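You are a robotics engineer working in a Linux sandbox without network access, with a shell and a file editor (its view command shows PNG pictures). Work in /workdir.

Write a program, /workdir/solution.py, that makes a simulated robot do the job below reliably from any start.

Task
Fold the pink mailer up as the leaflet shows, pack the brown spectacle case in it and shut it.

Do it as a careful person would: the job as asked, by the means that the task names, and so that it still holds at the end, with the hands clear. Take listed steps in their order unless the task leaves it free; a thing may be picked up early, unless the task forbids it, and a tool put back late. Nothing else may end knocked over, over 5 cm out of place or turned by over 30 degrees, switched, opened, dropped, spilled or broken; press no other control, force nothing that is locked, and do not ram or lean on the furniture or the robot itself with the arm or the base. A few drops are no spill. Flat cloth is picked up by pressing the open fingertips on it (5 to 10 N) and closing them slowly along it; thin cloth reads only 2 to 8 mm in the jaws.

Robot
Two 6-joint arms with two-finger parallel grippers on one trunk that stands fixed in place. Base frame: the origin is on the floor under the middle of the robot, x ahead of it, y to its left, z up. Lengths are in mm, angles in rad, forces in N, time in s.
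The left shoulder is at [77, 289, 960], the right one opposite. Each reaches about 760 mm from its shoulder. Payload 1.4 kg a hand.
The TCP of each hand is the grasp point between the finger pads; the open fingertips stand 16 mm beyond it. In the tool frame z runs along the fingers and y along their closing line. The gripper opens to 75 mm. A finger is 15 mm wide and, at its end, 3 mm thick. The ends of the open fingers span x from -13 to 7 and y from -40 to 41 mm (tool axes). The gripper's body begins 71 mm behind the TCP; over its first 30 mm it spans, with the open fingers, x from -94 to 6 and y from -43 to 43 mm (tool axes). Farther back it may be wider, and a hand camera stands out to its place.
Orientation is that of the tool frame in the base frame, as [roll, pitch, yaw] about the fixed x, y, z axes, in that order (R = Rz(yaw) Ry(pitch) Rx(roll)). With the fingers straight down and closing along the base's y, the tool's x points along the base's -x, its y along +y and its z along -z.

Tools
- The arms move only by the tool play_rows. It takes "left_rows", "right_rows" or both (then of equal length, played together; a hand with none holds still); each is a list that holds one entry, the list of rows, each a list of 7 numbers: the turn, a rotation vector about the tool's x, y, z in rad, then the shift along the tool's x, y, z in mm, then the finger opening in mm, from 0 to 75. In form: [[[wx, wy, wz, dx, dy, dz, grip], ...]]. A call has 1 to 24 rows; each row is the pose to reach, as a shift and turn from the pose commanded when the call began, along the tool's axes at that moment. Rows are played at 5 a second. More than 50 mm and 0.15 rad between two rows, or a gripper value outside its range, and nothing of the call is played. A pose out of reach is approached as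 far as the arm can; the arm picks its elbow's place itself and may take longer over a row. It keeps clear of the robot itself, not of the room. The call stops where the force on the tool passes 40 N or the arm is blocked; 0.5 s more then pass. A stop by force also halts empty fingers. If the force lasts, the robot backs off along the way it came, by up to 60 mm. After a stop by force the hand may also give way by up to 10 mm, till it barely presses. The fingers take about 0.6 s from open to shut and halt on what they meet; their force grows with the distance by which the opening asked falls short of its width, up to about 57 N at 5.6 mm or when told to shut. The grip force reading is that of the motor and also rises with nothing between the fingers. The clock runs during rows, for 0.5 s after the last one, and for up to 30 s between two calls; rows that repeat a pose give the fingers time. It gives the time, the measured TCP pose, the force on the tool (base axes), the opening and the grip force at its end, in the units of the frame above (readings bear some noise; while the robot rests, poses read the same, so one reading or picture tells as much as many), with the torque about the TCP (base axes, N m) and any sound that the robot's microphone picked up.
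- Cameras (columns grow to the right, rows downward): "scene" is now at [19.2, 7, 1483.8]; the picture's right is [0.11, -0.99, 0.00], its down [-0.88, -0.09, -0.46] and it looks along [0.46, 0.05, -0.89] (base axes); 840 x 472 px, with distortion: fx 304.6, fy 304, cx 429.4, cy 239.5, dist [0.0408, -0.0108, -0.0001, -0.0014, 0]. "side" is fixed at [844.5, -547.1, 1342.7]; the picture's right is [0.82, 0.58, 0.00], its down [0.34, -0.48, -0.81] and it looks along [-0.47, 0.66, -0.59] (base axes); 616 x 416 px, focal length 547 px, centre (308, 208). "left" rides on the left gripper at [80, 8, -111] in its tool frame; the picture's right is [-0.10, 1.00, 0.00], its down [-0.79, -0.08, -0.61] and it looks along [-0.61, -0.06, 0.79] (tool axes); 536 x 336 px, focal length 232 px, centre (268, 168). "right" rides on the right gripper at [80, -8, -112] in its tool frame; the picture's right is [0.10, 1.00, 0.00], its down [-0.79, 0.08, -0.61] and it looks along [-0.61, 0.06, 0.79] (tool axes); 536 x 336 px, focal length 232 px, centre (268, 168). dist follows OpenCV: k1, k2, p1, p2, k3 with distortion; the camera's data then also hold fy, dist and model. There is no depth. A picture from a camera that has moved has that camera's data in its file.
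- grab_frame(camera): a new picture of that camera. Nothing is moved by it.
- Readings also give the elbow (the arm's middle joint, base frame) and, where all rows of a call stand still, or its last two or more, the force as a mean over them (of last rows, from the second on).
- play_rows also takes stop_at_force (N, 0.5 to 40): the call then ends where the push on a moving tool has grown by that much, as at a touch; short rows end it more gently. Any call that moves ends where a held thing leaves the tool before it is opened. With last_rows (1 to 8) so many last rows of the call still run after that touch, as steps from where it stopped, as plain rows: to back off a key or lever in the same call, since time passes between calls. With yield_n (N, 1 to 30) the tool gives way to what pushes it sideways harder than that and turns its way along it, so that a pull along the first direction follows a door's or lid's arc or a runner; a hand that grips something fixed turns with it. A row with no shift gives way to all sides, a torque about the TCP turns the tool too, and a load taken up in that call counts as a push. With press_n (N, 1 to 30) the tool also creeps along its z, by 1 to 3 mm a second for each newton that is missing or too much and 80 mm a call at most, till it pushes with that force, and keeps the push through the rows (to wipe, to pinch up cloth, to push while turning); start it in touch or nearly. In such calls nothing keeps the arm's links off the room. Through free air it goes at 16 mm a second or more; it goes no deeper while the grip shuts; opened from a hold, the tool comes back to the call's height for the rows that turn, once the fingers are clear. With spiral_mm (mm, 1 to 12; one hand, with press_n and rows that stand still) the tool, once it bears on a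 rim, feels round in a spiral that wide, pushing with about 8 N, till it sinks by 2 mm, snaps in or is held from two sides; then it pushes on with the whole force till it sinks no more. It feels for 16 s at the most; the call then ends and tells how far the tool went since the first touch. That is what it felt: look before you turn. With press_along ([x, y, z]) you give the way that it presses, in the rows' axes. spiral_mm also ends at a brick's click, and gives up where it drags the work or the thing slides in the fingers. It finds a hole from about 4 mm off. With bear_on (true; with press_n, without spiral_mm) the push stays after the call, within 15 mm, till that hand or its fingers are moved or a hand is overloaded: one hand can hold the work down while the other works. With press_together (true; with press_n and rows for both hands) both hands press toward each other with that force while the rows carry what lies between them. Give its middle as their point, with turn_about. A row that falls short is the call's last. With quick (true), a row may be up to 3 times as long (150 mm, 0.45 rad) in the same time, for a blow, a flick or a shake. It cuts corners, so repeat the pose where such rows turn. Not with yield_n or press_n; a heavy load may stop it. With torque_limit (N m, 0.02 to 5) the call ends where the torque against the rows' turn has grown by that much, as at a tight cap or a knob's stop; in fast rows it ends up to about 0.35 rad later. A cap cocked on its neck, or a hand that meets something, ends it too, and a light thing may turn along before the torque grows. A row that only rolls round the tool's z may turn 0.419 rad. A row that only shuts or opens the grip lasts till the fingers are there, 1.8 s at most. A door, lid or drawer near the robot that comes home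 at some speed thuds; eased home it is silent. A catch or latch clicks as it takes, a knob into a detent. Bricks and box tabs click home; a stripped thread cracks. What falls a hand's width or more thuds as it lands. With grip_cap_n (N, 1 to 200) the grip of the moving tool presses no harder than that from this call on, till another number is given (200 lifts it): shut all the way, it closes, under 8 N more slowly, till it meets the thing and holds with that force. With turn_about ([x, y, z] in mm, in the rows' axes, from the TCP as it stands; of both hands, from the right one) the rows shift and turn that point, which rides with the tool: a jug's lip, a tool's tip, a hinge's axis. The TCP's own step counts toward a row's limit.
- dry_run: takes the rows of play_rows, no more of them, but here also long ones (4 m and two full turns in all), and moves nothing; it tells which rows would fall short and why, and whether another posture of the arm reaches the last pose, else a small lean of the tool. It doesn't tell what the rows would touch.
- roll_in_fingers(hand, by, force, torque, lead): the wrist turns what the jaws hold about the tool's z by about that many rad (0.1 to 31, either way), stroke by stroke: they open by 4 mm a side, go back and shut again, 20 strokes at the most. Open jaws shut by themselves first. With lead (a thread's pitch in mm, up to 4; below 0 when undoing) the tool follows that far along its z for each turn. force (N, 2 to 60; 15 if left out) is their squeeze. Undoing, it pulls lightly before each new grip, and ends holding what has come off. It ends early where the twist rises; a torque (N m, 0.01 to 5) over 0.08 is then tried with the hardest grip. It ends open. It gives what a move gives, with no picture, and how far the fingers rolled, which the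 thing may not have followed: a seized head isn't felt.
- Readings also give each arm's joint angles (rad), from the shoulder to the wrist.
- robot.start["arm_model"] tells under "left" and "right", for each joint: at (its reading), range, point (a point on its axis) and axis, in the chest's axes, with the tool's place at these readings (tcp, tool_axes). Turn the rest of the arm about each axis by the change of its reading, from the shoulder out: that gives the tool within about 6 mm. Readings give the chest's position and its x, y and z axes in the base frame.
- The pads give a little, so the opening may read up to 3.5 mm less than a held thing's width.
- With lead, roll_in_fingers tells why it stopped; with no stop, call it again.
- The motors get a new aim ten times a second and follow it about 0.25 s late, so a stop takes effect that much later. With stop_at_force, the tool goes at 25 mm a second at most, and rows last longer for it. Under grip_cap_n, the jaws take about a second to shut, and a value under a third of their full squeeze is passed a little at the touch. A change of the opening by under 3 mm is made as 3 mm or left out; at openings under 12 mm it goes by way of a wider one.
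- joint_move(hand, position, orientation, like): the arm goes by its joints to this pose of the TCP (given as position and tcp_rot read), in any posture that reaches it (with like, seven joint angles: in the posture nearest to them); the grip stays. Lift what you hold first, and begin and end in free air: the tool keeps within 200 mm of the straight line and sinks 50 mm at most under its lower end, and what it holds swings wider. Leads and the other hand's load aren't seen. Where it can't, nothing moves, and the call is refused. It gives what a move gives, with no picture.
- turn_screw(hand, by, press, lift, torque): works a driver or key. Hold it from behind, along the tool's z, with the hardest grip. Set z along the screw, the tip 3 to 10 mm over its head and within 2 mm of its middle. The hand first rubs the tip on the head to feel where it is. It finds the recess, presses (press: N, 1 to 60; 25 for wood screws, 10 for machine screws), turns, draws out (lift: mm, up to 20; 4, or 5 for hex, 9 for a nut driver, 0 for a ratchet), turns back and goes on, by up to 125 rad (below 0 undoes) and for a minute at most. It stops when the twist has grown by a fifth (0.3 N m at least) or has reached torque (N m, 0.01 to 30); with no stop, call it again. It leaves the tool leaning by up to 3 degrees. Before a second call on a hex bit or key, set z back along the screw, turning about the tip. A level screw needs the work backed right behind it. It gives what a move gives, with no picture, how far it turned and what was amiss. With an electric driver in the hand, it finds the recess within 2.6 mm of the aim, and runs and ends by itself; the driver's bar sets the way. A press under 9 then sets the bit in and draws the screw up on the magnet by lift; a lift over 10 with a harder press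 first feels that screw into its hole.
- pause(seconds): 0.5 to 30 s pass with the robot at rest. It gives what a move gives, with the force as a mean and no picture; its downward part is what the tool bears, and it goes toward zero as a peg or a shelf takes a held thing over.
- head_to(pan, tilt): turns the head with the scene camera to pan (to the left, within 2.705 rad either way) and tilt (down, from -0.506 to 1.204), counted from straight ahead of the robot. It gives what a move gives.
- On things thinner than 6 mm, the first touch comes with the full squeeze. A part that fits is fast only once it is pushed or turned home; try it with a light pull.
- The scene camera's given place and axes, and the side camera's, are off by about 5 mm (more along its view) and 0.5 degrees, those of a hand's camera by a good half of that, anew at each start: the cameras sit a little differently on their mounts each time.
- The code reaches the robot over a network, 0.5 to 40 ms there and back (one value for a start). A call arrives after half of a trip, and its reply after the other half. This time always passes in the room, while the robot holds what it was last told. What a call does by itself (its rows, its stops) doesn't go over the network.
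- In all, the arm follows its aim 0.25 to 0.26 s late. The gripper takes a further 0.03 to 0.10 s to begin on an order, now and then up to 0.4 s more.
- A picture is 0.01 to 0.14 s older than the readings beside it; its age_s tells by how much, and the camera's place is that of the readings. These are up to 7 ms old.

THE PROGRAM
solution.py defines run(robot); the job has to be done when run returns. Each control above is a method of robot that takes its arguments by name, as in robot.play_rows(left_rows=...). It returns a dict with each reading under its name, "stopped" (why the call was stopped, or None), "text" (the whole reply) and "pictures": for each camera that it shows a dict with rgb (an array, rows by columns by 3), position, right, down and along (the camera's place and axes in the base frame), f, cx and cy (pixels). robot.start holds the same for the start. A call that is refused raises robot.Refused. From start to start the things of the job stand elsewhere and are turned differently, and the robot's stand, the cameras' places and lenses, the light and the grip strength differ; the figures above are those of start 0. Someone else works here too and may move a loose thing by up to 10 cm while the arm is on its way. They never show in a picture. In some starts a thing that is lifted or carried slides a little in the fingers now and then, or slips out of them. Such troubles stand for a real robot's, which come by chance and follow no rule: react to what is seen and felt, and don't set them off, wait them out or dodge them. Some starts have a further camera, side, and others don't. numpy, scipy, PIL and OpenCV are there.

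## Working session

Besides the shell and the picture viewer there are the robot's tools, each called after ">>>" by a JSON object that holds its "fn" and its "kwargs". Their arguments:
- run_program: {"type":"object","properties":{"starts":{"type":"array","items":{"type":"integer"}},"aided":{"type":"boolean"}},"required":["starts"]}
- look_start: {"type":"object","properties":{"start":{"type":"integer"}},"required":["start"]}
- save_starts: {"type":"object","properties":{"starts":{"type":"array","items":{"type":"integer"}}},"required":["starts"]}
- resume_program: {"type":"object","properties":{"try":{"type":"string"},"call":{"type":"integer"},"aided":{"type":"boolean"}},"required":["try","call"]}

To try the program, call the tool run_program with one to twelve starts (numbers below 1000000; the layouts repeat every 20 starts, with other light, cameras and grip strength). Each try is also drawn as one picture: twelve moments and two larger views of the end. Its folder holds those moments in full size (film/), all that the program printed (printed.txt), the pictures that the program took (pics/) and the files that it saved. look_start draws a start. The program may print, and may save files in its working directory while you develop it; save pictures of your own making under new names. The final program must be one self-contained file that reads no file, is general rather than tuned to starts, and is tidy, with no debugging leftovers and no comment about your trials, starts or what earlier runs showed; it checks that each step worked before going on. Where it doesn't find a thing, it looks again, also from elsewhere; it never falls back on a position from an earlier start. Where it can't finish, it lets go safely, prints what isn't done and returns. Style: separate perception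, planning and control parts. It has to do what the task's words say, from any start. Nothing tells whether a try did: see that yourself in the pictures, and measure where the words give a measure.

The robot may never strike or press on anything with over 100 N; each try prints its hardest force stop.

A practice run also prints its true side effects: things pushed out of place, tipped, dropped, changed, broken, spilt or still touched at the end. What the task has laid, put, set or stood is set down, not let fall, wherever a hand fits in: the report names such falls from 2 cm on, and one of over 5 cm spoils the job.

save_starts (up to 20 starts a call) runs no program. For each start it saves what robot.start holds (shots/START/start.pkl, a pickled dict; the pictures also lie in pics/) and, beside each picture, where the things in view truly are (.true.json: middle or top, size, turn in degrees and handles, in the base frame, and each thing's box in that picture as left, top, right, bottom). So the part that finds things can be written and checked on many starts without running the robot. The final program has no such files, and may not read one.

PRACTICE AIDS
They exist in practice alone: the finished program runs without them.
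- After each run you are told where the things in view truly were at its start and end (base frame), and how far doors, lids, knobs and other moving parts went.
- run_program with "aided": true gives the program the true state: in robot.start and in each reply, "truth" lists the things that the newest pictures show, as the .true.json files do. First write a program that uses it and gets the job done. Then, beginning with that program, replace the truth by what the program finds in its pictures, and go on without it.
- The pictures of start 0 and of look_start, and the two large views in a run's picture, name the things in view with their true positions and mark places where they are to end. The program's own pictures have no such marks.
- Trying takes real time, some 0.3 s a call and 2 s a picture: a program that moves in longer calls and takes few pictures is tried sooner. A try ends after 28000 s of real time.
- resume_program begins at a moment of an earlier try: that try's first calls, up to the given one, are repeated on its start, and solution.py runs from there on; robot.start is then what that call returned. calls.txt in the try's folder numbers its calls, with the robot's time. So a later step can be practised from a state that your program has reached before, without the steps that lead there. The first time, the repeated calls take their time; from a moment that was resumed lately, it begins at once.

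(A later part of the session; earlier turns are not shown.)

```bash
cd /workdir/src; cat p3_arm.py p5_control.py
```

```text
# ------------------------------------------------------------------ the arms' model

SIDES = {"left": 1, "right": -1}
OPEN = 75.0
TIP = np.array([2.0, 0, 16])
APEXES = np.array([[4.3, -40.2, 16], [4.3, 40.2, 16]])
STIFFNESS = np.array([80, 80, 80, 10, 10, 10.0])
BACKLASH = np.radians([0.14, 0.05, 0.03, 0.04, 0.07, 0.05])


class Arm:
    """Kinematics of one arm, with the errors that its own camera has shown."""
    JOINTS = [0, 1, 3, 4, 5, 6]
    ERROR_SPREAD = np.array([0.8, 0.8, 0.8, 2, 2, 4, 0.3, 0.3, 0.3, 2, 2, 4])

    def __init__(self, start, side):
        model = start["arm_model"][side]
        chest = pose(np.array(start["chest axes"]).T, start["chest position"])
        self.side = side
        self.home = np.array(model["at"])[self.JOINTS]
        self.limits = np.array(model["range"])[self.JOINTS].T + [[0.05], [-0.05]]
        self.points = apply(chest, np.array(model["point"])[self.JOINTS])
        self.axes = [unit(chest[:3, :3] @ model["axis"][j]) for j in self.JOINTS]
        tool = Rotation.from_matrix(np.array(model["tool_axes"]).T).as_matrix()
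        self.tool = chest @ pose(tool, model["tcp"])
        self.errors = np.zeros(len(self.ERROR_SPREAD))
        self.mount = inverse(read_pose(start, side)) @ camera_pose(start["pictures"][side])

    def chain(self, joints):
        """The tool's pose, and a point on each joint's axis with its direction."""
        frame, points, axes = np.eye(4), [], []
        for point, axis, angle in zip(self.points, self.axes, joints - self.home):
            points.append(apply(frame, point))
            axes.append(frame[:3, :3] @ axis)
            step = rotation(axis * angle)
            frame = frame @ pose(step, point - step @ point)
        return frame @ self.tool, np.array(points), np.array(axes)

    def jacobian(self, joints):
        frame, points, axes = self.chain(joints)
        return frame, np.vstack([np.cross(axes, frame[:3, 3] - points).T, axes.T])

    def true_pose(self, joints):
        return self.chain(joints + np.radians(self.errors[:6]))[0]

    def true_mount(self):
        return self.mount @ nudge(self.errors[6:])

    def true_camera(self, joints):
        return self.true_pose(joints) @ self.true_mount()

    def solve(self, goal, joints, true=True):
        """The joint readings nearest to the given ones for a pose, and by how much they miss."""
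        weights = np.array([1, 1, 1, 200, 200, 200.0])
        for _ in range(40):
            frame, jacobian = self.jacobian(joints + true * np.radians(self.errors[:6]))
            miss = weights * np.r_[goal[:3, 3] - frame[:3, 3],
                                   rotation_vector(goal[:3, :3] @ frame[:3, :3].T)]
            if np.linalg.norm(miss) < 0.05:
                break
            jacobian = jacobian * weights[:, None]
            step = np.linalg.solve(jacobian.T @ jacobian + 25 * np.eye(6), jacobian.T @ miss)
            joints = np.clip(joints + step * min(1, 0.4 / np.abs(step).max()), *self.limits)
        return joints, np.linalg.norm(miss)

    def read_joints(self, reading):
        joints = np.array(reading[f"{self.side}_joint angles"])[self.JOINTS]
        return self.solve(read_pose(reading, self.side), joints, true=False)[0]


def read_pose(reading, side):
    return pose(Rotation.from_euler("xyz", reading[f"{side}_tcp_rot"]).as_matrix(),
                reading[f"{side}_position"])


def camera_pose(picture):
    axes = np.c_[picture["right"], picture["down"], picture["along"]]
    return pose(Rotation.from_matrix(axes).as_matrix(), picture["position"])


def finger_corners(side, opening):
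    """The hull of one finger in the tool's frame; side is +1 or -1 along its y."""
    sections = ((16, -2, 2.5), (0, -15, 6), (-20, -33, 14), (-40, -59, 22), (-56, -92, 28))
    return np.array([(x, side * (opening / 2 + y), z)
                     for z, back, thick in sections for x in (back, 8) for y in (0, thick)])


PALM = np.array([(x, y, z) for x in (-100, 10) for y in (-45, 45) for z in (-56, -90)])
CAMERA_BODY = np.array([(x, y, z) for x in (55, 100) for y in (-30, 30) for z in (-84, -135)])


# ------------------------------------------------------------------ control


class Trouble(Exception):
    """A step of the job can't be done."""


NO_LOAD = np.zeros((2, 3))


class Way:
    """One stage of a hand's path: its pose, its opening, and the force that a point of it exerts.

    drive is the direction in which it has to push harder if that point lags behind.
    """

    def __init__(self, tool, opening=None, point=TIP, force=(0, 0, 0), drive=(0, 0, 0)):
        self.tool, self.opening, self.point = tool, opening, point
        self.force, self.drive = np.array(force, float), np.array(drive, float)

    def place(self):
        return apply(self.tool, self.point)

    def shifted(self, shift):
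        return Way(pose(np.eye(3), shift) @ self.tool, self.opening, self.point)

    def raised(self, height):
        return self.shifted(Z * height)

    def pushing(self, more):
        return Way(self.tool, self.opening, self.point, self.force + more, self.drive)


class Hands:
    """Moves both soft arms, making up for their sag, their friction and the loads wanted."""
    FRICTION = np.radians([0.36, 0.72, 0.5, 0.36, 0.48, 0.36])
    SAG = np.radians([0, 0.05, -0.12, 0.03, -0.03, 0])

    def __init__(self, robot):
        self.robot, self.reading = robot, robot.start
        self.arms = {side: Arm(robot.start, side) for side in SIDES}
        self.commanded = {side: read_pose(robot.start, side) for side in SIDES}
        self.sense = {side: np.zeros(6) for side in SIDES}
        self.aim = {side: self.joints(side) for side in SIDES}
        self.goal = dict(self.aim)
        self.load = dict.fromkeys(SIDES, NO_LOAD)
        self.opening = dict.fromkeys(SIDES, OPEN)
        self.astray = set()

    def joints(self, side):
        return self.arms[side].read_joints(self.reading) - BACKLASH * self.sense[side]

    def tool(self, side):
        return self.arms[side].true_pose(self.joints(side))

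    def width(self, side):
        return self.reading[f"{side}_grip_width"]

    def trace(self, side, frame, ways, step):
        """The joint angles, load and opening at even steps along straight stages."""
        arm, joints = self.arms[side], self.goal[side]
        last, stages = (arm.true_pose(joints), self.load[side], self.opening[side]), []
        for way in ways:
            tool, force = frame @ way.tool, frame[:3, :3] @ way.force
            load = np.array([force, np.cross(tool[:3, :3] @ way.point, force)])
            opening = last[2] if way.opening is None else way.opening
            change = difference(last[0], tool)
            count = 1 + int(max(np.linalg.norm(change[3:]) / step, np.linalg.norm(change[:3]) / 7,
                                np.linalg.norm(force - last[1][0]) / 4, abs(opening - last[2]) / 25))
            for share in np.arange(1, count + 1) / count:
                joints, miss = arm.solve(last[0] @ nudge(change * share), joints)
                if miss > 3:
                    raise Trouble(f"the {side} hand can't reach its place")
                stages.append((joints, last[1] + (load - last[1]) * share,
                               last[2] + (opening - last[2]) * share))
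            last = (tool, load, opening)
        return stages

    def follow(self, frame, paths, step=12, grip=None, **options):
        """Each hand named passes through its ways, which are given in the frame."""
        for side in self.astray & set(paths):
            self.set_anew(side)
        paths = {side: self.trace(side, frame, ways, step) for side, ways in paths.items()}
        if grip is not None:
            paths = {side: [(joints, load, grip) for joints, load, _ in stages]
                     for side, stages in paths.items()}
        self.play(paths, **options)

    def drive(self, frame, paths, step=6, most=14):
        """Follows the ways one by one, pushing harder or less hard by how far each hand lags."""
        extra = dict.fromkeys(paths, 0.0)
        for ways in zip(*paths.values()):
            ways = dict(zip(paths, ways))
            self.follow(frame, {side: [way.pushing(way.drive * extra[side])]
                                for side, way in ways.items()}, step)
            for side, way in ways.items():
                lag = (way.place() - apply(inverse(frame) @ self.tool(side), way.point)) @ way.drive
                extra[side] = np.clip(extra[side] + 0.22 * lag, -way.force @ way.drive, most)
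                self.on_step(side, frame, way, extra[side])

    def on_step(self, *a): pass

    def grip(self, side, opening, cap=200, rows=3):
        self.play({side: [(self.goal[side], self.load[side], opening)] * rows}, grip_cap_n=cap)

    def swing(self, **goals):
        """Each hand named goes by its joints to a (joint angles, opening), in free air."""
        paths = {}
        for side, (joints, opening) in goals.items():
            if side in self.astray:
                self.set_anew(side)
            count = 1 + int(np.abs((joints - self.goal[side]) * [2, 2, 2, 1, 1, 1]).max() / 0.12)
            paths[side] = [(self.goal[side] + (joints - self.goal[side]) * (k + 1) / count,
                            NO_LOAD, opening) for k in range(count)]
        self.play(paths)

    def set_anew(self, side):
        """After a move that fell short, gives the arm a known aim again: just above itself."""
        arm = self.arms[side]
        tool = pose(np.eye(3), Z * 10) @ read_pose(self.reading, side)
        self.reading = self.robot.joint_move(
            hand=side, position=tool[:3, 3].tolist(), like=self.reading[f"{side}_joint angles"],
            orientation=Rotation.from_matrix(tool[:3, :3]).as_euler("xyz").tolist())
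        self.commanded[side], self.sense[side], self.load[side] = tool, np.zeros(6), NO_LOAD
        self.aim[side] = self.goal[side] = arm.solve(tool, self.joints(side), true=False)[0]
        self.astray.discard(side)

    def aims(self, side, stages):
        """What to ask of the joints so that they come to the stages' angles and loads."""
        arm, result = self.arms[side], []
        for joints, load, opening in stages:
            change = joints - self.goal[side]
            self.sense[side] = np.where(np.abs(change) > 0.001, np.sign(change), self.sense[side])
            lead = arm.jacobian(joints)[1].T @ load.ravel() / 1000 / STIFFNESS
            aim = np.clip(joints + lead + self.FRICTION * self.sense[side] + self.SAG, *arm.limits)
            change = difference(arm.chain(self.aim[side])[0], arm.chain(aim)[0])
            count = 1 + int(max(np.linalg.norm(change[3:]) / 45, np.linalg.norm(change[:3]) / 8))
            result += [(arm.chain(self.aim[side] + (aim - self.aim[side]) * (k + 1) / count)[0],
                        opening) for k in range(count)]
            self.aim[side], self.goal[side] = aim, joints
            self.load[side], self.opening[side] = load, opening
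        return result

    def play(self, paths, **options):
        paths = {side: self.aims(side, stages) for side, stages in paths.items()}
        length = max(map(len, paths.values()))
        for first in range(0, length, 24):
            rows = {}
            for side, path in paths.items():
                part = [path[max((k + 1) * len(path) // length - 1, 0)]
                        for k in range(first, min(first + 24, length))]
                steps = [difference(self.commanded[side], tool) for tool, _ in part]
                rows[f"{side}_rows"] = [[[*np.radians(step[:3]).tolist(), *step[3:].tolist(),
                                          float(opening)] for step, (_, opening) in zip(steps, part)]]
                self.commanded[side] = part[-1][0]
            self.reading = self.robot.play_rows(**rows, **options)
            self.check(paths)

    def check(self, sides):
        """Gives up the move if it was stopped or fell short."""
        self.on_reply()
        if self.reading["stopped"] or "out of reach" in self.reading["text"]:
            self.astray.update(sides)
            raise Trouble(self.reading["stopped"] or "a hand fell short of its place")

    def on_reply(self): pass
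```

```bash
cd /workdir/src; cat p6_plan.py
```

```text
# ------------------------------------------------------------------ planning


def stance(camera, lean_x=0.0, lean_y=0.0):
    """A hand pointing down, its camera toward that bearing, its wrist leant toward x and y."""
    return rotation(np.radians([-lean_y, lean_x, 0])) @ turn(Z, camera) @ np.diag([1.0, -1, -1])


def at(matrix, place, point=TIP, opening=0.0, **push):
    """The way that brings a point of the hand to a place."""
    return Way(pose(matrix, np.asarray(place, float) - matrix @ point), opening, point, **push)


def pad(matrix, toward, opening=OPEN):
    """The inner edge of the fingertip that lies in that direction."""
    return TIP + Y * np.sign(matrix[:, 1] @ toward) * opening / 2


HAND_HULL = np.vstack([finger_corners(1, OPEN), finger_corners(-1, OPEN), PALM, CAMERA_BODY])
INWARD = unit([1, 1, 0])


def is_clear(arm, joints, floor, depth):
    """Whether hand and wrist are above a height, off the robot's body and not too far in."""
    tool, axles, _ = arm.chain(joints)
    points = np.vstack([apply(tool, HAND_HULL), axles[3:] - [40, 0, 40]])
    return (points[:, 2].min() > floor and (points @ INWARD).max() < depth
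            and not ((points[:, 0] < 215) & (points[:, 2] < 875)).any()
            and np.linalg.norm(points[:, :2], axis=1).min() > 190
            and (joints > arm.limits[0] + 0.05).all() and (joints < arm.limits[1] - 0.05).all())


def rest_joints(arm):
    s = SIDES[arm.side]
    return arm.solve(pose(stance(180 - 20 * s), [270, 370 * s, 980]), arm.home)[0]


def survey_joints(arm, frame, count=8):
    """Postures as unlike as may be, one after another, from which the hand sees the blank."""
    random, depth = np.random.default_rng(0), frame[:3, 3] @ INWARD + 200
    start, options = rest_joints(arm), []
    for _ in range(600):
        target = apply(frame, [random.uniform(-60, 60), random.uniform(-30, 70), 0])
        home = bearing(arm.points[1] - target)
        toward, lean = home + random.uniform(-120, 120), random.uniform(0, 45)
        matrix = stance(home + random.uniform(-100, 100), lean * cos(toward), lean * sin(toward))
        camera = pose(matrix, [0, 0, 0]) @ arm.mount
        place = target - camera[:3, 2] * random.uniform(250, 340) - camera[:3, 3]
        if camera[2, 2] < -0.6:
            joints, miss = arm.solve(pose(matrix, place), start)
            if miss < 1 and 0.5 < joints[2] < 2.7 and is_clear(arm, joints, TABLE_Z + 80, depth):
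                options.append(joints)
        if len(options) == 60:
            break
    chosen = [np.median(options, 0)]
    while len(chosen) <= count:
        chosen.append(max(options, key=lambda a: min(np.linalg.norm(a - b) for b in chosen)))
    route, left = [start], chosen[1:]
    while left:
        route.append(left.pop(np.argmin([np.linalg.norm(a - route[-1]) for a in left])))
    return route[1:]


def lookout_joints(arm, target, toward, distance=420):
    """The posture in which the hand's camera looks at the target from that bearing."""
    matrix = stance(toward)
    camera = pose(matrix, [0, 0, 0]) @ arm.mount
    for rise in np.arange(0, 41, 10):
        tilt = turn(np.cross(Z, matrix[:, 0]), rise)
        place = target - tilt @ (camera[:3, 2] * distance + camera[:3, 3])
        joints, miss = arm.solve(pose(tilt @ matrix, place), arm.home)
        if miss < 1 and joints[2] > 0.4:
            break
    return joints


def work_frame(table):
    """Where on the table the mailer is folded: between the arms, its lid away from them."""
    footing = [(98, -56, 0), (0, -108, 0), (200, 0, 0)]
    for y in range(-20, 200, 5):
        frame = on_table(425, y, -70)
        if least_margin(table, apply(frame, footing)) > 20:
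            return frame
    raise Trouble("there is no room on the table to fold the mailer")


def can_reach(arm, tools):
    joints = arm.home
    for tool in tools:
        joints, miss = arm.solve(tool, joints)
        if miss > 1 or joints[2] < 0.35:
            return False
    return True


def case_grasp(arm, case):
    """The most upright grasp across the case that the arm reaches, in the case's frame, or None."""
    end, flank = np.sign(apply(inverse(case), arm.points[1])[:2])
    options = product((0, 10, 20, 30), (0, 5, 10), (0, 10, 20))
    for lean, tilt, along in sorted(options, key=lambda o: np.sum(np.divide(o, [25, 7, 15]) ** 2)):
        matrix = turn(X, -flank * tilt) @ stance(90 - 90 * end, end * lean)
        way = at(matrix, [end * along, 0, 5 + 40 * sin(tilt)], opening=OPEN)
        if can_reach(arm, [case @ way.raised(60).tool, case @ way.tool]):
            return way
    return None


def pressing(arm, place, **push):
    """A shut hand on a place near the table, leaning toward its shoulder as far as it must."""
    home = arm.points[1] - place
    lean, toward = np.clip((np.linalg.norm(home[:2]) - 430) / 3.8, 0, 50), bearing(home)
    return at(stance(toward, lean * cos(toward), lean * sin(toward)), place, **push)


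def drag_tracks(arms, table, frame, goal):
    """For each hand, the track of a spot on the blank by which it's slid toward the goal."""
    spots = np.array(list(product(range(-190, 191, 20), range(-90, 251, 20), [BOARD])))
    rim = 18 * np.array([(cos(a), sin(a), 0) for a in range(0, 360, 45)])
    spots = spots[(panel_at(spots[:, None] + rim) >= 0).all(1)]
    for share in (1, 0.6, 0.3):
        tracks = np.stack([apply(between(frame, goal, part), spots)
                           for part in np.linspace(0, share, 9)], 1)
        usable = np.array([t[:, 0].min() > 315 and least_margin(table, t) > 25 for t in tracks])
        reach = [np.linalg.norm(tracks - arm.points[1], axis=2).max(1) for arm in arms.values()]
        strain = [np.where(usable & (r < 635), np.maximum(r, 520), np.inf) for r in reach]
        apart = tracks[:, None] - tracks[None]
        span = np.linalg.norm(apart[:, :, 0], axis=-1)
        cost = np.where((span > 200) & (apart[..., 1].min(-1) > 150),
                        strain[0][:, None] + strain[1] - span / 3, np.inf)
        if np.isfinite(cost.min()):
            return dict(zip(arms, tracks[list(np.unravel_index(cost.argmin(), cost.shape))]))
    raise Trouble("the blank is out of the hands' reach")


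def drag_ways(arm, track, press):
    """The ways of a hand that comes down on a spot, and of one that slides it along a track."""
    down, length = -Z * press, np.linalg.norm(track[-1] - track[0])
    drive = (track[-1] - track[0]) / max(length, 10)
    return ([pressing(arm, track[0] + Z * 50), pressing(arm, track[0] + Z * 4),
             pressing(arm, track[0], force=down)],
            [pressing(arm, place, force=down + 0.5 * press * drive, drive=drive)
             for place in [*track, track[-1]]])


def lift_landing(crease, out, width, camera, lean):
    """Open fingers astride a flap: one comes down just inside its crease, one beyond its edge.

    The wrist leans along the crease, toward the camera's side.
    """
    matrix = turn(np.cross(out, Z), -4.5) @ stance(camera, lean * cos(camera), lean * sin(camera))
    inset = min(20, OPEN - 3 - width)
    opening = min(width + inset + 5, OPEN)
    way = at(matrix, np.array([*crease, BOARD]) - out * inset, pad(matrix, -out, opening), opening)
    return [way.raised(80), way.raised(12), way.raised(4), way.pushing(-Z * 15)]


def lift_way(landed, out, tilt, press=21):
    """The hand pivots on the inner fingertip, so that the outer one takes the flap's edge up."""
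    return at(turn(np.cross(out, Z), tilt) @ landed.tool[:3, :3], landed.place(), landed.point,
              landed.opening, force=-Z * press)


def through(keys, step=16):
    """Rows of numbers filled in between, so that the first one changes by a step at most."""
    keys = np.array(keys, float)
    rows = [keys[0]]
    for a, b in zip(keys, keys[1:]):
        count = max(1, int(np.ceil(abs(b[0] - a[0]) / step)))
        rows += [a + (b - a) * (k + 1) / count for k in range(count)]
    return rows


def folding(rests, folds, panel, spot, matrix, point=TIP, opening=0.0, stay=0.0):
    """The way that holds creases at the given angles by pushing on a spot of a panel's outside.

    stay is a further force toward the crease, which keeps the finger on and the mailer down.
    """
    poses = panel_poses({**rests, **folds})
    frame, (creases, axes) = poses[NAMES.index(panel)], crease_lines(poses)
    place = apply(frame, [*spot, -BOARD / 2])
    levers = [np.cross(axes[j], place - creases[j]) for j in map(NAMES.index, folds)]
    moments = [crease_moment(name, angle, rests.get(name, 0)) for name, angle in folds.items()]
    force = np.linalg.lstsq(levers, moments, rcond=None)[0] - frame[:3, :3] @ PANELS[panel][2] * stay
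    return at(matrix, place, point, opening, force=force, drive=frame[:3, 2])


def rolling(rests, folds, panel, edge, matrix, opening, stay=0.0, back=False):
    """A finger that takes a panel along by its edge and rolls over that onto its face.

    It's the pad of the outer finger that pushes, or else the back of the inner one.
    """
    out, frame = PANELS[panel][2], panel_poses({**rests, **folds})[NAMES.index(panel)]
    facing = Y * np.sign(matrix[:, 1] @ -out)
    tip = TIP + facing * (opening / 2 + 2.5 if back else -opening / 2)
    shank = tip - Z * 13 + facing * 3 * back
    if matrix @ (tip - shank) @ frame[:3, 2] > 0:
        return folding(rests, folds, panel, edge - out[:2] * 14, matrix, tip, opening, stay)
    askew = 1 - (matrix @ facing @ frame[:3, 2]) ** 2
    return folding(rests, folds, panel, edge, matrix, shank, opening, stay + 2.5 * askew ** 0.5)


def holding(place, force, *lean):
    """A shut hand that comes down on the base to keep it from sliding."""
    way = at(stance(*lean), [*place, BOARD])
    return [way.shifted(-way.tool[:3, 2] * 90), way.raised(14), way.raised(4), way.pushing(-Z * force)]


def blend(angle, span, first, last):
    """The stance that lies between two others as the angle does within its span."""
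    return stance(*(np.interp(angle, span, pair) for pair in zip(first, last)))


def scoop_ways(rests, angles):
    """Open jaws reach over the lid's left rim, and the lower one takes it up."""
    def way(angle):
        matrix = blend(angle, [15, 88], (270, -62, -10), (235, -69, -20))
        return folding(rests, {"back": angle}, "back", (-82, 128), matrix, pad(matrix, -Z), OPEN)

    return [way(angle) for angle in angles]


def back_wall_ways(rests, angles):
    def way(angle):
        matrix = blend(angle, [45, 100], (278, -55, -6), (268, -52, 14))
        spot = [np.interp(angle, [70, 120], ends) for ends in ([-77, -68], [126, 112])]
        return folding(rests, {"back": angle}, "back", spot, matrix,
                       stay=np.interp(angle, [100, 125, 160], [0, 3.5, 1]))

    return [way(angle) for angle in angles]


def front_wall_ways(rests, angles):
    def way(angle):
        matrix = blend(angle, [60, 130], (15, 32, -27), (20, 32, -44))
        return rolling(rests, {"front": angle}, "front", np.array([76, -108.0]), matrix, 20, 1)

    return [way(angle) for angle in angles]
```

```bash
cd /workdir/src; cat p7_job.py p8_steps.py dbg.py dbg_run.py x_a.py x_b.py
```

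```text
# ------------------------------------------------------------------ hands and eyes together

ROOM = np.eye(4)
LOOKOUTS = {"left": 110, "right": -110}


class Bench:
    """The hands and cameras, with what is known about the mailer."""

    def __init__(self, robot):
        self.robot, self.hands = robot, Hands(robot)
        self.arms = self.hands.arms
        self.frame, self.angles, self.table, self.watching = None, {}, None, set()
        self.scene = camera_pose(robot.start["pictures"]["scene"])
        self.table_colour = dict.fromkeys(["scene", *SIDES])

    def rest(self, *sides):
        self.watching -= set(sides)
        self.hands.swing(**{side: (rest_joints(self.arms[side]), OPEN) for side in sides})

    def withdraw(self, *sides):
        """The hands go to where their cameras overlook the mailer."""
        target = apply(self.frame, [0, 40, 20])
        self.hands.swing(**{side: (lookout_joints(self.arms[side], target, LOOKOUTS[side]), OPEN)
                            for side in sides})
        self.watching |= set(sides)

    def view(self, camera):
        """A new picture, with the hands masked out."""
        self.shot = self.robot.grab_frame(camera=camera)
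        place = (self.scene if camera == "scene"
                 else self.arms[camera].true_camera(self.hands.joints(camera)))
        view = View(self.shot["pictures"][camera], place, self.table_colour[camera])
        self.table_colour[camera] = view.table_colour
        for side in SIDES:
            width = self.hands.width(side)
            for part in (finger_corners(1, width), finger_corners(-1, width), PALM, CAMERA_BODY):
                if side != camera or part is not CAMERA_BODY:
                    view.hide(apply(self.hands.tool(side), part))
        return view

    def survey(self):
        """Finds the flat blank and learns the errors of the arms and cameras from views of it."""
        self.rest(*SIDES)
        scene = self.view("scene")
        frame = Fit([scene], find_blank(scene)[0], {}, [0.01, 0.01, 4, 10, 10, 0.01]).frame
        sightings = {side: [] for side in SIDES}
        for side, arm in self.arms.items():
            for joints in survey_joints(arm, frame):
                self.hands.swing(**{side: (joints, OPEN)})
                view = self.view(side)
                guess, _ = find_blank(view, heading(frame) + np.arange(-12, 13, 3))
                fit = Fit([view], guess, {}, [4, 4, 4, 15, 15, 15], reaches=(24, 16, 8, 4, 2.5))
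                if fit.share > 0.75:
                    sightings[side].append(Sighting(self.hands.joints(side), view, fit))
            self.rest(side)
        self.frame, miss = calibrate(self.arms, sightings, frame)
        print('calibrated', [len(s) for s in sightings.values()], round(miss, 2))
        scene.slack = np.array([0.5, 0.5, 0.5, 6, 6, 8])
        self.scene = scene.camera = Fit([scene], self.frame, {}, np.full(6, 0.01)).cameras[0]
        self.table = find_table(scene, self.frame)

    def look(self, shift=12):
        """Takes the hands off and finds the mailer and its angles anew."""
        self.withdraw(*SIDES)
        views = [self.view(camera) for camera in ("left", "right", "scene")]
        for view in views:
            view.slack = np.array([0.2, 0.2, 0.2, 1.5, 1.5, 1.5])
        self.views = views
        self.estimate(views, shift)

    def estimate(self, views, shift):
        fit = Fit(views, self.frame, self.angles, [0.01, 0.01, shift / 3, shift, shift, 0.01])
        self.frame = fit.frame
        return fit

    def approach(self, frame=None, **ways):
        """Each hand named goes by its joints to a way in free air."""
        if self.watching - set(ways):
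            self.rest(*self.watching - set(ways))
        self.watching, goals = set(), {}
        for side, way in ways.items():
            arm = self.arms[side]
            joints, miss = arm.solve((self.frame if frame is None else frame) @ way.tool, arm.home)
            if miss > 3:
                raise Trouble(f"the {side} hand can't reach its place")
            goals[side] = (joints, way.opening)
        self.hands.swing(**goals)

    def move(self, side, ways, **options):
        self.hands.follow(self.frame, {side: ways}, **options)

    def drive(self, side, ways, **options):
        self.hands.drive(self.frame, {side: ways}, **options)

    def hold(self, side, ways):
        self.approach(**{side: ways[0]})
        self.move(side, ways[1:])

    def here(self, side, point=TIP):
        """The way that a hand has truly come to."""
        return Way(inverse(self.frame) @ self.hands.tool(side), self.hands.opening[side], point)

    def let_go(self, side, length=90):
        """The hand stops pushing and backs off, up at first and then along its own axis."""
        way = self.here(side)
        self.move(side, [way, way.raised(8), way.raised(8).shifted(-way.tool[:3, 2] * length)])

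    def rise(self, height, *sides):
        """The hands stop pushing and go straight up from where they are."""
        here = {side: Way(self.hands.tool(side)) for side in sides}
        self.hands.follow(ROOM, {side: [way, way.raised(height)] for side, way in here.items()})


# ------------------------------------------------------------------ the job


def locate_case(bench):
    """Finds the case from afar, then from near by with the right hand's camera."""
    bench.rest(*SIDES)
    case = find_case(bench.view("scene"))
    if case is None:
        raise Trouble("the case can't be found")
    arm = bench.arms["right"]
    toward = bearing(arm.points[1] - case[:3, 3])
    bench.hands.swing(right=(lookout_joints(arm, case[:3, 3], toward, 360), OPEN))
    near = find_case(bench.view("right"), case[:3, 3])
    return case if near is None else near


def slide_case(bench, goal):
    """A fingertip on its top slides the case to a place on the table."""
    arm = bench.arms["right"]
    for _ in range(4):
        case = locate_case(bench)
        shift = (goal - case[:3, 3]) * [1, 1, 0]
        print('case', case[:2, 3].round(), round(heading(case)), 'goal', goal[:2].round(), TRUTH['C']['centre'], TRUTH['C']['yaw'], TRUTH['C']['tilt'])
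        if np.linalg.norm(shift) < 25:
            return
        home, ahead = apply(inverse(case), arm.points[1]), unit(shift) @ case[:3, :3]
        spot = apply(case, [35 * unit(home)[0], -4 * ahead[1], CASE[2]])
        down, along = drag_ways(arm, np.linspace(spot, spot + shift, 9), 8)
        bench.approach(ROOM, right=down[0])
        bench.hands.follow(ROOM, {"right": down})
        bench.hands.drive(ROOM, {"right": along}, step=10)
        bench.rise(50, "right")
    raise Trouble("the case won't slide to its place")


def slide_blank(bench, work):
    """Two fingertips slide the blank to the work frame."""
    for _ in range(5):
        off = difference(work, bench.frame)
        if abs(off[2]) < 4 and np.linalg.norm(off[3:]) < 15:
            return
        tracks = drag_tracks(bench.arms, bench.table, bench.frame, work)
        plans = {side: drag_ways(bench.arms[side], track, 9) for side, track in tracks.items()}
        bench.approach(ROOM, **{side: down[0] for side, (down, _) in plans.items()})
        bench.hands.follow(ROOM, {side: down for side, (down, _) in plans.items()})
        bench.hands.drive(ROOM, {side: along for side, (_, along) in plans.items()}, step=10)
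        bench.rise(60, *SIDES)
        bench.rest(*SIDES)
        bench.frame = find_blank(bench.view("scene"))[0]
        bench.look()
    raise Trouble("the blank won't slide to its place")


def lift_flap(bench, side, crease, out, width, camera, lean, angle):
    landing = lift_landing(crease, out, width, camera, lean)
    bench.hold(side, landing)
    landed = bench.here(side, landing[0].point)
    bench.move(side, [lift_way(landed, out, tilt) for tilt in (-1.5, -0.5)])
    bench.hands.grip(side, 0, 13, 6)
    rep(bench, side, 'clamp', pad(landing[0].tool[:3, :3], out, bench.hands.width(side)), cams=())
    for tilt in (0.5, 1.5, 2.5, 4, 6, 9, 13, 18, *np.arange(24, angle + 1, 6)):
        way = lift_way(landed, out, tilt)
        if bench.hands.width(side) < 35 or not can_reach(bench.arms[side], [bench.frame @ way.tool]):
            break
        bench.move(side, [way], grip=0, step=2)
    rep(bench, side, 'up', cams=())
    bench.hands.grip(side, OPEN)
    bench.move(side, [lift_way(landed, out, 15, 5), lift_way(landed, out, 15, 0).raised(50)], grip=OPEN)
    bench.look()


def scoop_back_wall(bench):
    """A press on the lifted front wall tips the lid off the table, so that a finger gets under."""
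    rests = bench.angles
    hold = holding((-10, -8), 18, 12, 8, -33)
    touch, flat = (at(hold[-1].tool[:3, :3], [-25, -56.5 - 32 * cos(a), BOARD + 32 * sin(a)])
                   for a in (rests["front"], 0))
    bench.hold("right", [touch.raised(70), touch.raised(8), touch, flat.pushing(-Z * 6)])
    rep(bench, 'right', 'seesaw', cams=('side',))
    under = scoop_ways(rests, [8])[0].shifted([4, -4, 0])
    bench.hold("left", [under.shifted([-90, -40, 90]), under.shifted([-72, -5, 25]), under.shifted([-62, 0, 0]), under])
    rep(bench, 'left', 'under', under.point, cams=('side',))
    bench.move("right", [flat, touch.raised(15), hold[-1].raised(45), *hold[1:]])
    rep(bench, 'right', 'hold', cams=('side',))
    bench.drive("left", scoop_ways(rests, [20, 32, 44, 56, 68, 78, 86, 88]))
    rep(bench, 'left', 'end', under.point, cams=('side',))
    back = scoop_ways({**rests, "back": 43}, [70, 55, 43])
    clear = back[-1].shifted([0, 10, -10])
    bench.move("left", [*back, clear, clear.shifted([-85, -10, 25]), clear.shifted([-100, -40, 80])])
    bench.let_go("right")
    bench.look()


def raise_back_wall(bench):
    rests = bench.angles
    rest = rests["back"]
    bench.hold("right", holding((-25, -26), 18, 10, 20, -37))
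    ways = back_wall_ways(rests, [*np.linspace(rest - 8, 110, 8), 118, 125, 128])
    behind = ways[0].shifted(np.array([0, sin(rest), -cos(rest)]) * np.interp(rest, [45, 80], [26, 10]) + Z * 4)
    bench.hold("left", [behind.shifted([-100, -40, 80]), behind.shifted([-80, -5, 15]), behind])
    rep(bench, 'left', 'behind', cams=('side',))
    bench.drive("left", ways)
    rep(bench, 'left', 'mid', cams=('side',))
    held = bench.here("right")
    bench.move("right", [held, held.shifted([20, -10, 22]), held.shifted([190, -15, 35])])
    rep(bench, 'left', 'free', cams=('side',))
    bench.drive("left", back_wall_ways(rests, [134, 142, 150, 156, 158, 158]))
    rep(bench, 'left', 'end', cams=('side',))
    back = back_wall_ways({**rests, "back": 80}, [140, 120, 100, 80])
    bench.move("left", [*back, back[-1].shifted([0, 20, 0]), back[-1].shifted([-110, 10, 40])])
    bench.look()


def raise_front_wall(bench):
    rests = bench.angles
    ways = front_wall_ways(rests, [*np.linspace(rests["front"], 150, 13), 156, 158])
    bench.hold("left", holding((14, 26), 16, 185, -29, -14))
    bench.hold("right", [ways[0].shifted([0, -30, 70]), ways[0].shifted([0, -14, 3]), ways[0].shifted([0, -3, 0])])
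    bench.drive("right", ways)
    rep(bench, 'right', 'end', cams=('side',))
    back = front_wall_ways({**rests, "front": 79}, [140, 120, 100, 79])
    bench.move("right", [*back, back[-1].shifted([0, -15, 5]), back[-1].shifted([20, -25, 70])])
    bench.let_go("left")
    bench.look()

import pickle, time
np.set_printoptions(suppress=True, linewidth=200)
LOG = []
TRUE_NAMES = {'front wall': 'front', 'back wall': 'back', 'lid': 'lid', 'tuck flap': 'tuck'}
for _s in SIDES:
    TRUE_NAMES.update({f'{_s} outer wall': f'{_s} outer', f'{_s} wall top': f'{_s} top', f'{_s} inner wall': f'{_s} inner', f'{_s} front ear': f'{_s} front ear', f'{_s} back ear': f'{_s} back ear', f'{_s} lid wing': f'{_s} wing'})
def true_frame(truth):
    m = [t for t in truth or [] if t['name'] == 'pink mailer']
    return on_table(*m[0]['centre'][:2], m[0]['yaw']) if m else None
MID = {n: np.r_[(np.min(p[3], 0) + np.max(p[3], 0)) / 2, 0] for n, p in PANELS.items()}
def true_angles(truth):
    seen = {TRUE_NAMES[t['name'][12:]]: t for t in truth or [] if t['name'][12:] in TRUE_NAMES and 'now' in t}
    A = {k: t['now'] for k, t in seen.items()}; F = true_frame(truth)
    stale = [n for n in NAMES[1:] if n not in A and any(carries(n, k) for k in seen)]
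    if stale and F is not None:
        old = TRUTH.get('A', {})
        def res(x):
            P = panel_poses({**A, **dict(zip(stale, x))})
            return np.r_[np.concatenate([apply(F @ P[NAMES.index(k)], MID[k]) - t['centre'] for k, t in seen.items()]), .02 * (x - [old.get(n, 0) for n in stale])]
        A.update(zip(stale, least_squares(res, [old.get(n, 0) + .1 for n in stale]).x))
    return A
def slim(r): return {k: v for k, v in r.items() if k not in ('pictures', 'text', 'truth')}
def dump(robot): pickle.dump(dict(log=LOG, start=robot.start), open('log.pkl', 'wb'))
TRUTH = {}
SHORT = {n: ''.join(w[0] for w in n.split()).upper() if ' ' in n else n for n in NAMES}
def rep(b, side, label, point=TIP, cams=('side',)):
    h = b.hands
    for c in cams:
        r = b.robot.grab_frame(camera=c); TRUTH['F'] = true_frame(r['truth']) if true_frame(r['truth']) is not None else TRUTH.get('F')
        TRUTH.setdefault('A', {}).update(true_angles(r['truth']))
    if not cams:
        t = h.reading.get('truth'); TRUTH.setdefault('A', {}).update(true_angles(t))
        if true_frame(t) is not None: TRUTH['F'] = true_frame(t)
    G = inverse(b.frame); T = G @ h.tool(side); want = G @ h.arms[side].true_pose(h.goal[side]); d = difference(b.frame, TRUTH['off'] @ TRUTH['F'])
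    print(f"{label:8s}{side[0]} t{h.reading['clock']:.0f} tip", apply(T, point).round(0), 'err', (apply(T, point) - apply(want, point)).round(0), 'rot', round(np.linalg.norm(difference(want, T)[:3])), 'f', (G[:3, :3] @ h.reading[side + '_contact_force']).round(0),
          f"w{h.width(side):.0f}/{h.reading[side + '_grasp_force']:.0f}N", 'box', d[2:5].round(0), ' '.join(f'{SHORT[k]}={v:.0f}' for k, v in TRUTH['A'].items() if abs(v) > 1.5))
def state(b, name='state', quiet=False):
    h = b.hands
    d = dict(clock=h.reading['clock'], frame=b.frame, angles=b.angles, table_colour=b.table_colour, errors={s: a.errors for s, a in h.arms.items()}, mounts={s: a.mount for s, a in h.arms.items()}, arms={s: vars(a) for s, a in h.arms.items()},
             hands={k: getattr(h, k) for k in 'commanded sense aim goal load opening'.split()}, truth=dict(TRUTH), extra={k: v for k, v in vars(b).items() if k not in ('robot', 'hands', 'shot', 'views', 'arms')})
    pickle.dump(d, open(name + '.pkl', 'wb')); quiet or print('STATE', name, 'clock', h.reading['clock'])
class Counted:
    def __init__(s, robot): s._r = robot
    def __getattr__(s, k):
        a = getattr(s._r, k)
        if k in ('start', 'Refused'): return a
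        def f(*x, **y):
            TRUTH['calls'] = TRUTH.get('calls', 0) + 1
            return a(*x, **y)
        return f
def restore(robot, path, call=None, cls=None):
    robot = Counted(robot)
    d = pickle.load(open(path, 'rb')); cls = cls or Aided; b = cls.__new__(cls); h = Hands.__new__(Hands)
    ref = Hands(type('R', (), dict(start=pickle.load(open('/workdir/shots/0/start.pkl', 'rb'))))); vars(h).update(vars(ref))
    h.robot, h.reading = robot, robot.start; vars(h).update(d['hands'])
    for s in SIDES: vars(h.arms[s]).update(d['arms'][s])
    vars(b).update(d['extra']); b.robot, b.hands, b.arms = robot, h, h.arms; TRUTH.update(d['truth']); TRUTH['calls'] = call or TRUTH['calls']
    assert abs(d.get('clock', robot.start['clock']) - robot.start['clock']) < .3, 'wrong call'
    return b
def fmt(A): return ' '.join(f'{SHORT[k]}={v:.0f}' for k, v in A.items() if abs(v) > 1.5)
class Aided(Bench):
    """frame by vision, angles by truth; logs each look"""
    def __init__(self, robot): Bench.__init__(self, Counted(robot))
    def view(self, camera):
        v = Bench.view(self, camera); t = self.shot.get('truth')
        TRUTH.setdefault('A', {}).update(true_angles(t)); TRUTH['T'] = t
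        if true_frame(t) is not None: TRUTH['F'] = true_frame(t)
        for c in t or []:
            if c['name'] == 'brown spectacle case': TRUTH['C'] = c
        return v
    def survey(self):
        Bench.survey(self); TRUTH['off'] = self.frame @ inverse(TRUTH['F'])
    def estimate(self, views, shift):
        before = self.frame, dict(self.angles)
        if 'side' in self.robot.start['pictures'] or TRUTH.get('side', 1):
            try: TRUTH['A'].update(true_angles(self.robot.grab_frame(camera='side')['truth']))
            except self.robot.Refused: TRUTH['side'] = 0; TRUTH['calls'] -= 1
        self.angles = dict(TRUTH['A']); self.frame = ref = TRUTH['off'] @ TRUTH['F']
        fit = Bench.estimate(self, views, 5)
        n = TRUTH['n'] = TRUTH.get('n', 0) + 1
        pickle.dump(dict(views=[(v.picture, v.camera, v.table_colour, v.free) for v in views], before=before, frame=self.frame, angles=self.angles, truth=TRUTH['T']), open(f'look{n:02d}.pkl', 'wb'))
        print(f"LOOK{n} call {TRUTH.get('calls')} t{self.hands.reading['clock']:.0f} at {self.frame[0,3]:.0f},{self.frame[1,3]:.0f},{heading(self.frame):.0f} moved", difference(before[0], self.frame)[2:5].round(0), 'vs', difference(ref, self.frame)[2:5].round(0), f'{fit.share:.2f}', fmt(self.angles))
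        state(self, f's{n:02d}', quiet=True)
        return fit
def _on_step(h, side, frame, way, extra):
    if not TRUTH.get('verbose'): return
    t = h.reading.get('truth'); A = TRUTH.setdefault('A', {}); old = dict(A); A.update(true_angles(t))
    if true_frame(t) is not None: TRUTH['F'] = true_frame(t)
    p = apply(inverse(frame) @ h.tool(side), way.point)
    print(f"  {side[0]}", p.round(0), 'err', (p - way.place()).round(0), f'F{np.linalg.norm(way.force):.0f}{extra:+.0f}', 'box', difference(frame, TRUTH['off'] @ TRUTH['F'])[2:5].round(0), ' '.join(f'{SHORT[k]}={v:.0f}' for k, v in A.items() if abs(v - old.get(k, 0)) > .7))
Hands.on_step = _on_step

def _on_reply(h):
    extra = [l for l in h.reading['text'].split('\n') if not l.startswith(('clock', 'left_', 'right_', 'chest', 'head', 'left joints', 'right joints', 'stops so far'))]
    if extra: print('  !!', f"t{h.reading['clock']:.0f}", extra)
Hands.on_reply = _on_reply

import builtins
def print(*a, **k):
    with open('out.txt', 'a') as f: builtins.print(*a, **k, file=f)
def run(robot):
    b = Aided(robot); b.survey()
    try:
        work = work_frame(b.table); print('work', work[:2, 3])
        slide_case(b, apply(work, [314, 104, 0]))
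        slide_blank(b, work)
        for k in range(3):
            if b.angles.get('front', 0) < 15: lift_flap(b, 'left', (-40, -56.5), -Y, 51.5, 180, 20, 36)
        lift_flap(b, 'left', (-149.5, 0), -X, 57, 270, 12, 45)
        lift_flap(b, 'right', (149.5, 0), X, 57, 270, 15, 45)
        TRUTH['verbose'] = 1
        raise_back_wall(b)
        raise_front_wall(b)
    except Trouble as e: print('TROUBLE', e)
def run(robot):
    b = restore(robot, '/workdir/runs/030_start0/s08.pkl')
    try:
        TRUTH['verbose'] = 1
        if b.angles.get('back', 0) > 30: raise_back_wall(b)
        if b.angles.get('back', 0) > 60: raise_front_wall(b)
    except Trouble as e: print('TROUBLE', e)
```

```bash
cd /workdir/src; cat chk.py lib.py rs.sh; cat /tmp/d7.py; ls /workdir /workdir/runs /workdir/dev
```

```text
exec(open('/workdir/src/lib.py').read())
from scipy.spatial import ConvexHull
ST0=pickle.load(open('/workdir/shots/0/start.pkl','rb'))
def box_(x,y,z): return np.array([(a,b,c) for a in x for b in y for c in z],float)
def dense(V,step=14):
    H=ConvexHull(V);P=[V]
    for a,b in {tuple(sorted((s[i],s[(i+1)%3]))) for s in H.simplices for i in range(3)}:
        n=int(np.linalg.norm(V[a]-V[b])/step)
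        if n:P.append(V[a]+(V[b]-V[a])*((np.arange(n)+1)/(n+1))[:,None])
    return np.vstack(P),np.unique(H.equations.round(4),axis=0)
_c={}
def parts(side,op):
    k=(side,round(op/4))
    if k not in _c:
        y=8*SIDES[side]
        _c[k]=[dense(V) for V in(finger_corners(1,op),finger_corners(-1,op),PALM.astype(float),box_((-82,-5),(-32,32),(-90,-190)),box_((55,100),(y-22,y+22),(-84,-135)),box_((-5,55),(-20,20),(-95,-130)))]
    return _c[k]
_lk,_X=pickle.load(open('/workdir/dev/spheres.pkl','rb'));_m=(_X[:,3]>13);_lk,_X=_lk[_m],_X[_m]
def spheres(ch):
    T,P,A=ch;z=T[:3,2]
    def fr(o,x,y): x=unit(x);y=unit(y-x*(y@x));return pose(np.c_[x,y,np.cross(x,y)],o)
    Fs=np.array([T,fr(P[5],A[4],np.cross(z,A[4])),fr(P[3],A[4],A[3]),fr(P[3],P[3]-P[2],A[3])])
    C=np.einsum('kij,kj->ki',Fs[_lk,:3,:3],_X[:,:3])+Fs[_lk,:3,3]
    return np.vstack([C,P[3],P[4],P[5],(P[4]+P[5])/2]),np.r_[_X[:,3],38,34,34,34]
def sdist(side,op,T,pts,skip=None):
    L=apply(inverse(T),pts)
    return np.min([(L@E[:,:3].T+E[:,3]).max(1) for k,(_,E) in enumerate(parts(side,op)) if k!=skip],0)
_g=np.stack(np.meshgrid(np.arange(-210,211,7.),np.arange(-110,265,7.),[0.],indexing='ij'),-1).reshape(-1,3);_l=panel_at(_g)
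PP=np.vstack([_g[_l>=0],EDGE_POINT]);PL=np.r_[_l[_l>=0],EDGE_PANEL]
def check(F,ways,angles,q0=None,ignore=()):
    """ways {side: Way in box frame} -> dict of clearances"""
    out={};geo={};q={}
    pts=place_points(panel_poses(angles),PL,PP)
    for s,w in ways.items():
        arm=ARMS[s];q[s],miss=arm.solve(F@w.tool,(q0 or Q0)[s]);ch=arm.chain(q[s]);op=w.opening or 0
        out[s[0]+'lim']=np.degrees(min((q[s]-arm.limits[0]).min(),(arm.limits[1]-q[s]).min(),2.95-q[s][2],q[s][2]-.35)) if miss<1 else -miss
        P=apply(F@w.tool,np.vstack([p for p,_ in parts(s,op)]));C,R=spheres(ch);geo[s]=(P,C,R,op,F@w.tool)
        beam=lambda p:np.linalg.norm(np.maximum(np.c_[p[:,0]-185,p[:,2]-845],0),axis=1)+np.minimum(np.maximum(p[:,0]-185,p[:,2]-845),0)
        out[s[0]+'beam']=min(beam(P).min(),(beam(C)-R).min())
        leaf=lambda p:np.maximum((545+max(F[1,3]+20,0)*1.05+.5*(p[:,2]-740)-p@INWARD)*.9,p[:,2]-1060)
        out[s[0]+'leaf']=min(leaf(P).min(),(leaf(C)-R).min())
        loc=apply(inverse(F@w.tool),P);out[s[0]+'tab']=min(P[loc[:,2]<-10,2].min(),(C[:,2]-R).min())-740
        d=np.minimum(sdist(s,op,w.tool,pts,(0 if w.point[1]>0 else 1) if getattr(w,'skip',0) else None),(np.linalg.norm(apply(F,pts)[:,None]-C,axis=2)-R).min(1))-1.4
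        for i,n in enumerate(NAMES):
            if n not in ignore and n!='base' and abs(pts[PL==i,2]).max()>4 and d[PL==i].min()<8: out[s[0]+':'+n]=d[PL==i].min()
    if len(geo)==2:
        a,b=geo['left'],geo['right']
        out['arms']=min(sdist('left',a[3],a[4],b[0]).min(),sdist('right',b[3],b[4],a[0]).min(),(sdist('left',a[3],a[4],b[1])-b[2]).min(),(sdist('right',b[3],b[4],a[1])-a[2]).min(),(np.linalg.norm(a[1][:,None]-b[1],axis=2)-a[2][:,None]-b[2]).min())
    return out,q
ARMS={s:Arm(ST0,s) for s in SIDES};Q0={s:ARMS[s].home for s in SIDES}
def report(name,frames,steps,ignore=()):
    """steps: list of (ways, angles)"""
    print('==',name)
    for F in frames:
        worst={};q=None
        for k,(ways,angles) in enumerate(steps):
            o,qq=check(F,ways,angles,q,ignore);q={**Q0,**(q or {}),**qq}
            for key,v in o.items():
                if key not in worst or v<worst[key][0]: worst[key]=(v,k)
        print(f'  ({F[0,3]:.0f},{F[1,3]:.0f},{heading(F):.0f})',' '.join(f'{key}={v:.0f}@{k}' for key,(v,k) in worst.items() if v<25))
from scipy.optimize import minimize
FR=[on_table(410,-25,-70),on_table(425,85,-70)]
def margin(frames,steps,ignore,cap=22):
    v=[]
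    for F in frames:
        q=None
        for ways,angles in steps:
            o,qq=check(F,ways,angles,q,ignore);q={**Q0,**(q or {}),**qq}
            v+=[x*(2.5 if ':' in k else 2 if 'tab' in k else 1) for k,x in o.items() if not any(k.endswith(i) for i in ignore)]
    v=np.minimum(np.array(v),cap+20);return -6*np.log(np.exp(-np.maximum(v,-60)/6).sum())
def optimise(name,build,x0,scale,ignore=(),frames=None,n=120,pen=lambda x:0):
    frames=frames or FR;x=np.array(x0,float);sc=np.array(scale,float);rng=np.random.default_rng(0)
    f=lambda x:margin(frames,build(x),ignore)-pen(x);best=f(x);s=1.
    for k in range(n):
        y=x+sc*s*rng.normal(size=len(x))*(rng.random(len(x))<.5);v=f(y)
        if v>best:x,best,s=y,v,min(s*1.3,1.5)
        else:s=max(s*.95,.25)
    report(f'{name} {x.round(0).astype(int).tolist()} {best:.0f}',frames,build(x),ignore);return x
import json, glob, os, sys
for _f in sorted(glob.glob('/workdir/src/p[1-9]_*.py')) + ['/workdir/src/dbg.py']: exec(compile(open(_f).read(), _f, 'exec'))
#!/bin/bash
# usage: rs.sh run_dir look_number -> call number to resume at
python3 - "$1" "$2" <<'P'
import sys,re
d='/workdir/runs/'+sys.argv[1];t=[l for l in open(d+'/out.txt') if l.startswith(f'LOOK{sys.argv[2]} ')][0];t=float(re.search(r' t(\d+)',t).group(1))
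L=[l.split() for l in open(d+'/calls.txt') if l[0].isdigit()];c=[l for l in L if abs(float(l[1])-t)<.8 and l[3]=='grab_frame'];print(c[-1][0])
P
exec(open('/workdir/src/chk.py').read())
FR[:]=[on_table(410,-20,-70),on_table(425,90,-72)]
def front(x):
    camH,hlx,hly,hx,hy,cam,lx,ly1,ly2,dx=x
    hold=at(stance(camH,hlx,hly),[hx,min(hy,8),2.8]);st=[];px=np.clip(hx+np.clip(dx,-50,50),-80,80)
    for a,ly in((20,min(ly1,-10)),(60,ly1),(110,ly2),(144,ly2)):
        w=dict(right=rolling({'front':20},{'front':a},'front',np.array([px,-108.]),stance(cam,lx,ly),20),left=hold)
        st.append((w,{'front':a,'back':82,'lid':3,'left inner':19,'right inner':19}))
    return st
X0={'a':([182,-38,-5,15,8,15,36,-26,-40,50],),'b':([200,-40,0,0,8,340,45,-20,-30,50],)}[sys.argv[1]]
for x0 in X0: optimise('front',front,x0,[15,6,6,15,3,12,6,6,6,5],('r:front',),n=300)
/workdir:
__pycache__
dev
pics
runs
shots
solution.py
src
start0

/workdir/dev:
base.py
cal.py
cal0.py
calib.py
carve.py
e1.py
e10.py
e11.py
e12.py
e13.py
e2.py
e3.py
e4.py
e5.py
e6.py
e7.py
e8.py
e9.py
flatfit.py
fr.py
gfit.py
gparse.py
guardS.pkl
guardS2.pkl
kin.py
model.py
mont.py
rect.py
spheres.pkl
stiff.py
top.py
x0.py

/workdir/runs:
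002_start4
003_start0
004_start0
005_start0
006_start0
007_start0
008_start0
008_start23
008_start9
009_start0
010_start0
011_start0
012_start0
013_start0
014_start0
015_start0
016_start0
017_start0
017_start1
017_start2
018_start1
018_start12
018_start7
019_start0
019_start15
020_start0
020_start15
021_start0
021_start4
021_start6
022_start6
023_start0
023_start6
024_start0
025_start0
026_start0
027_start0
028_start0
029_start0
030_start0
031_start0
032_start0
```

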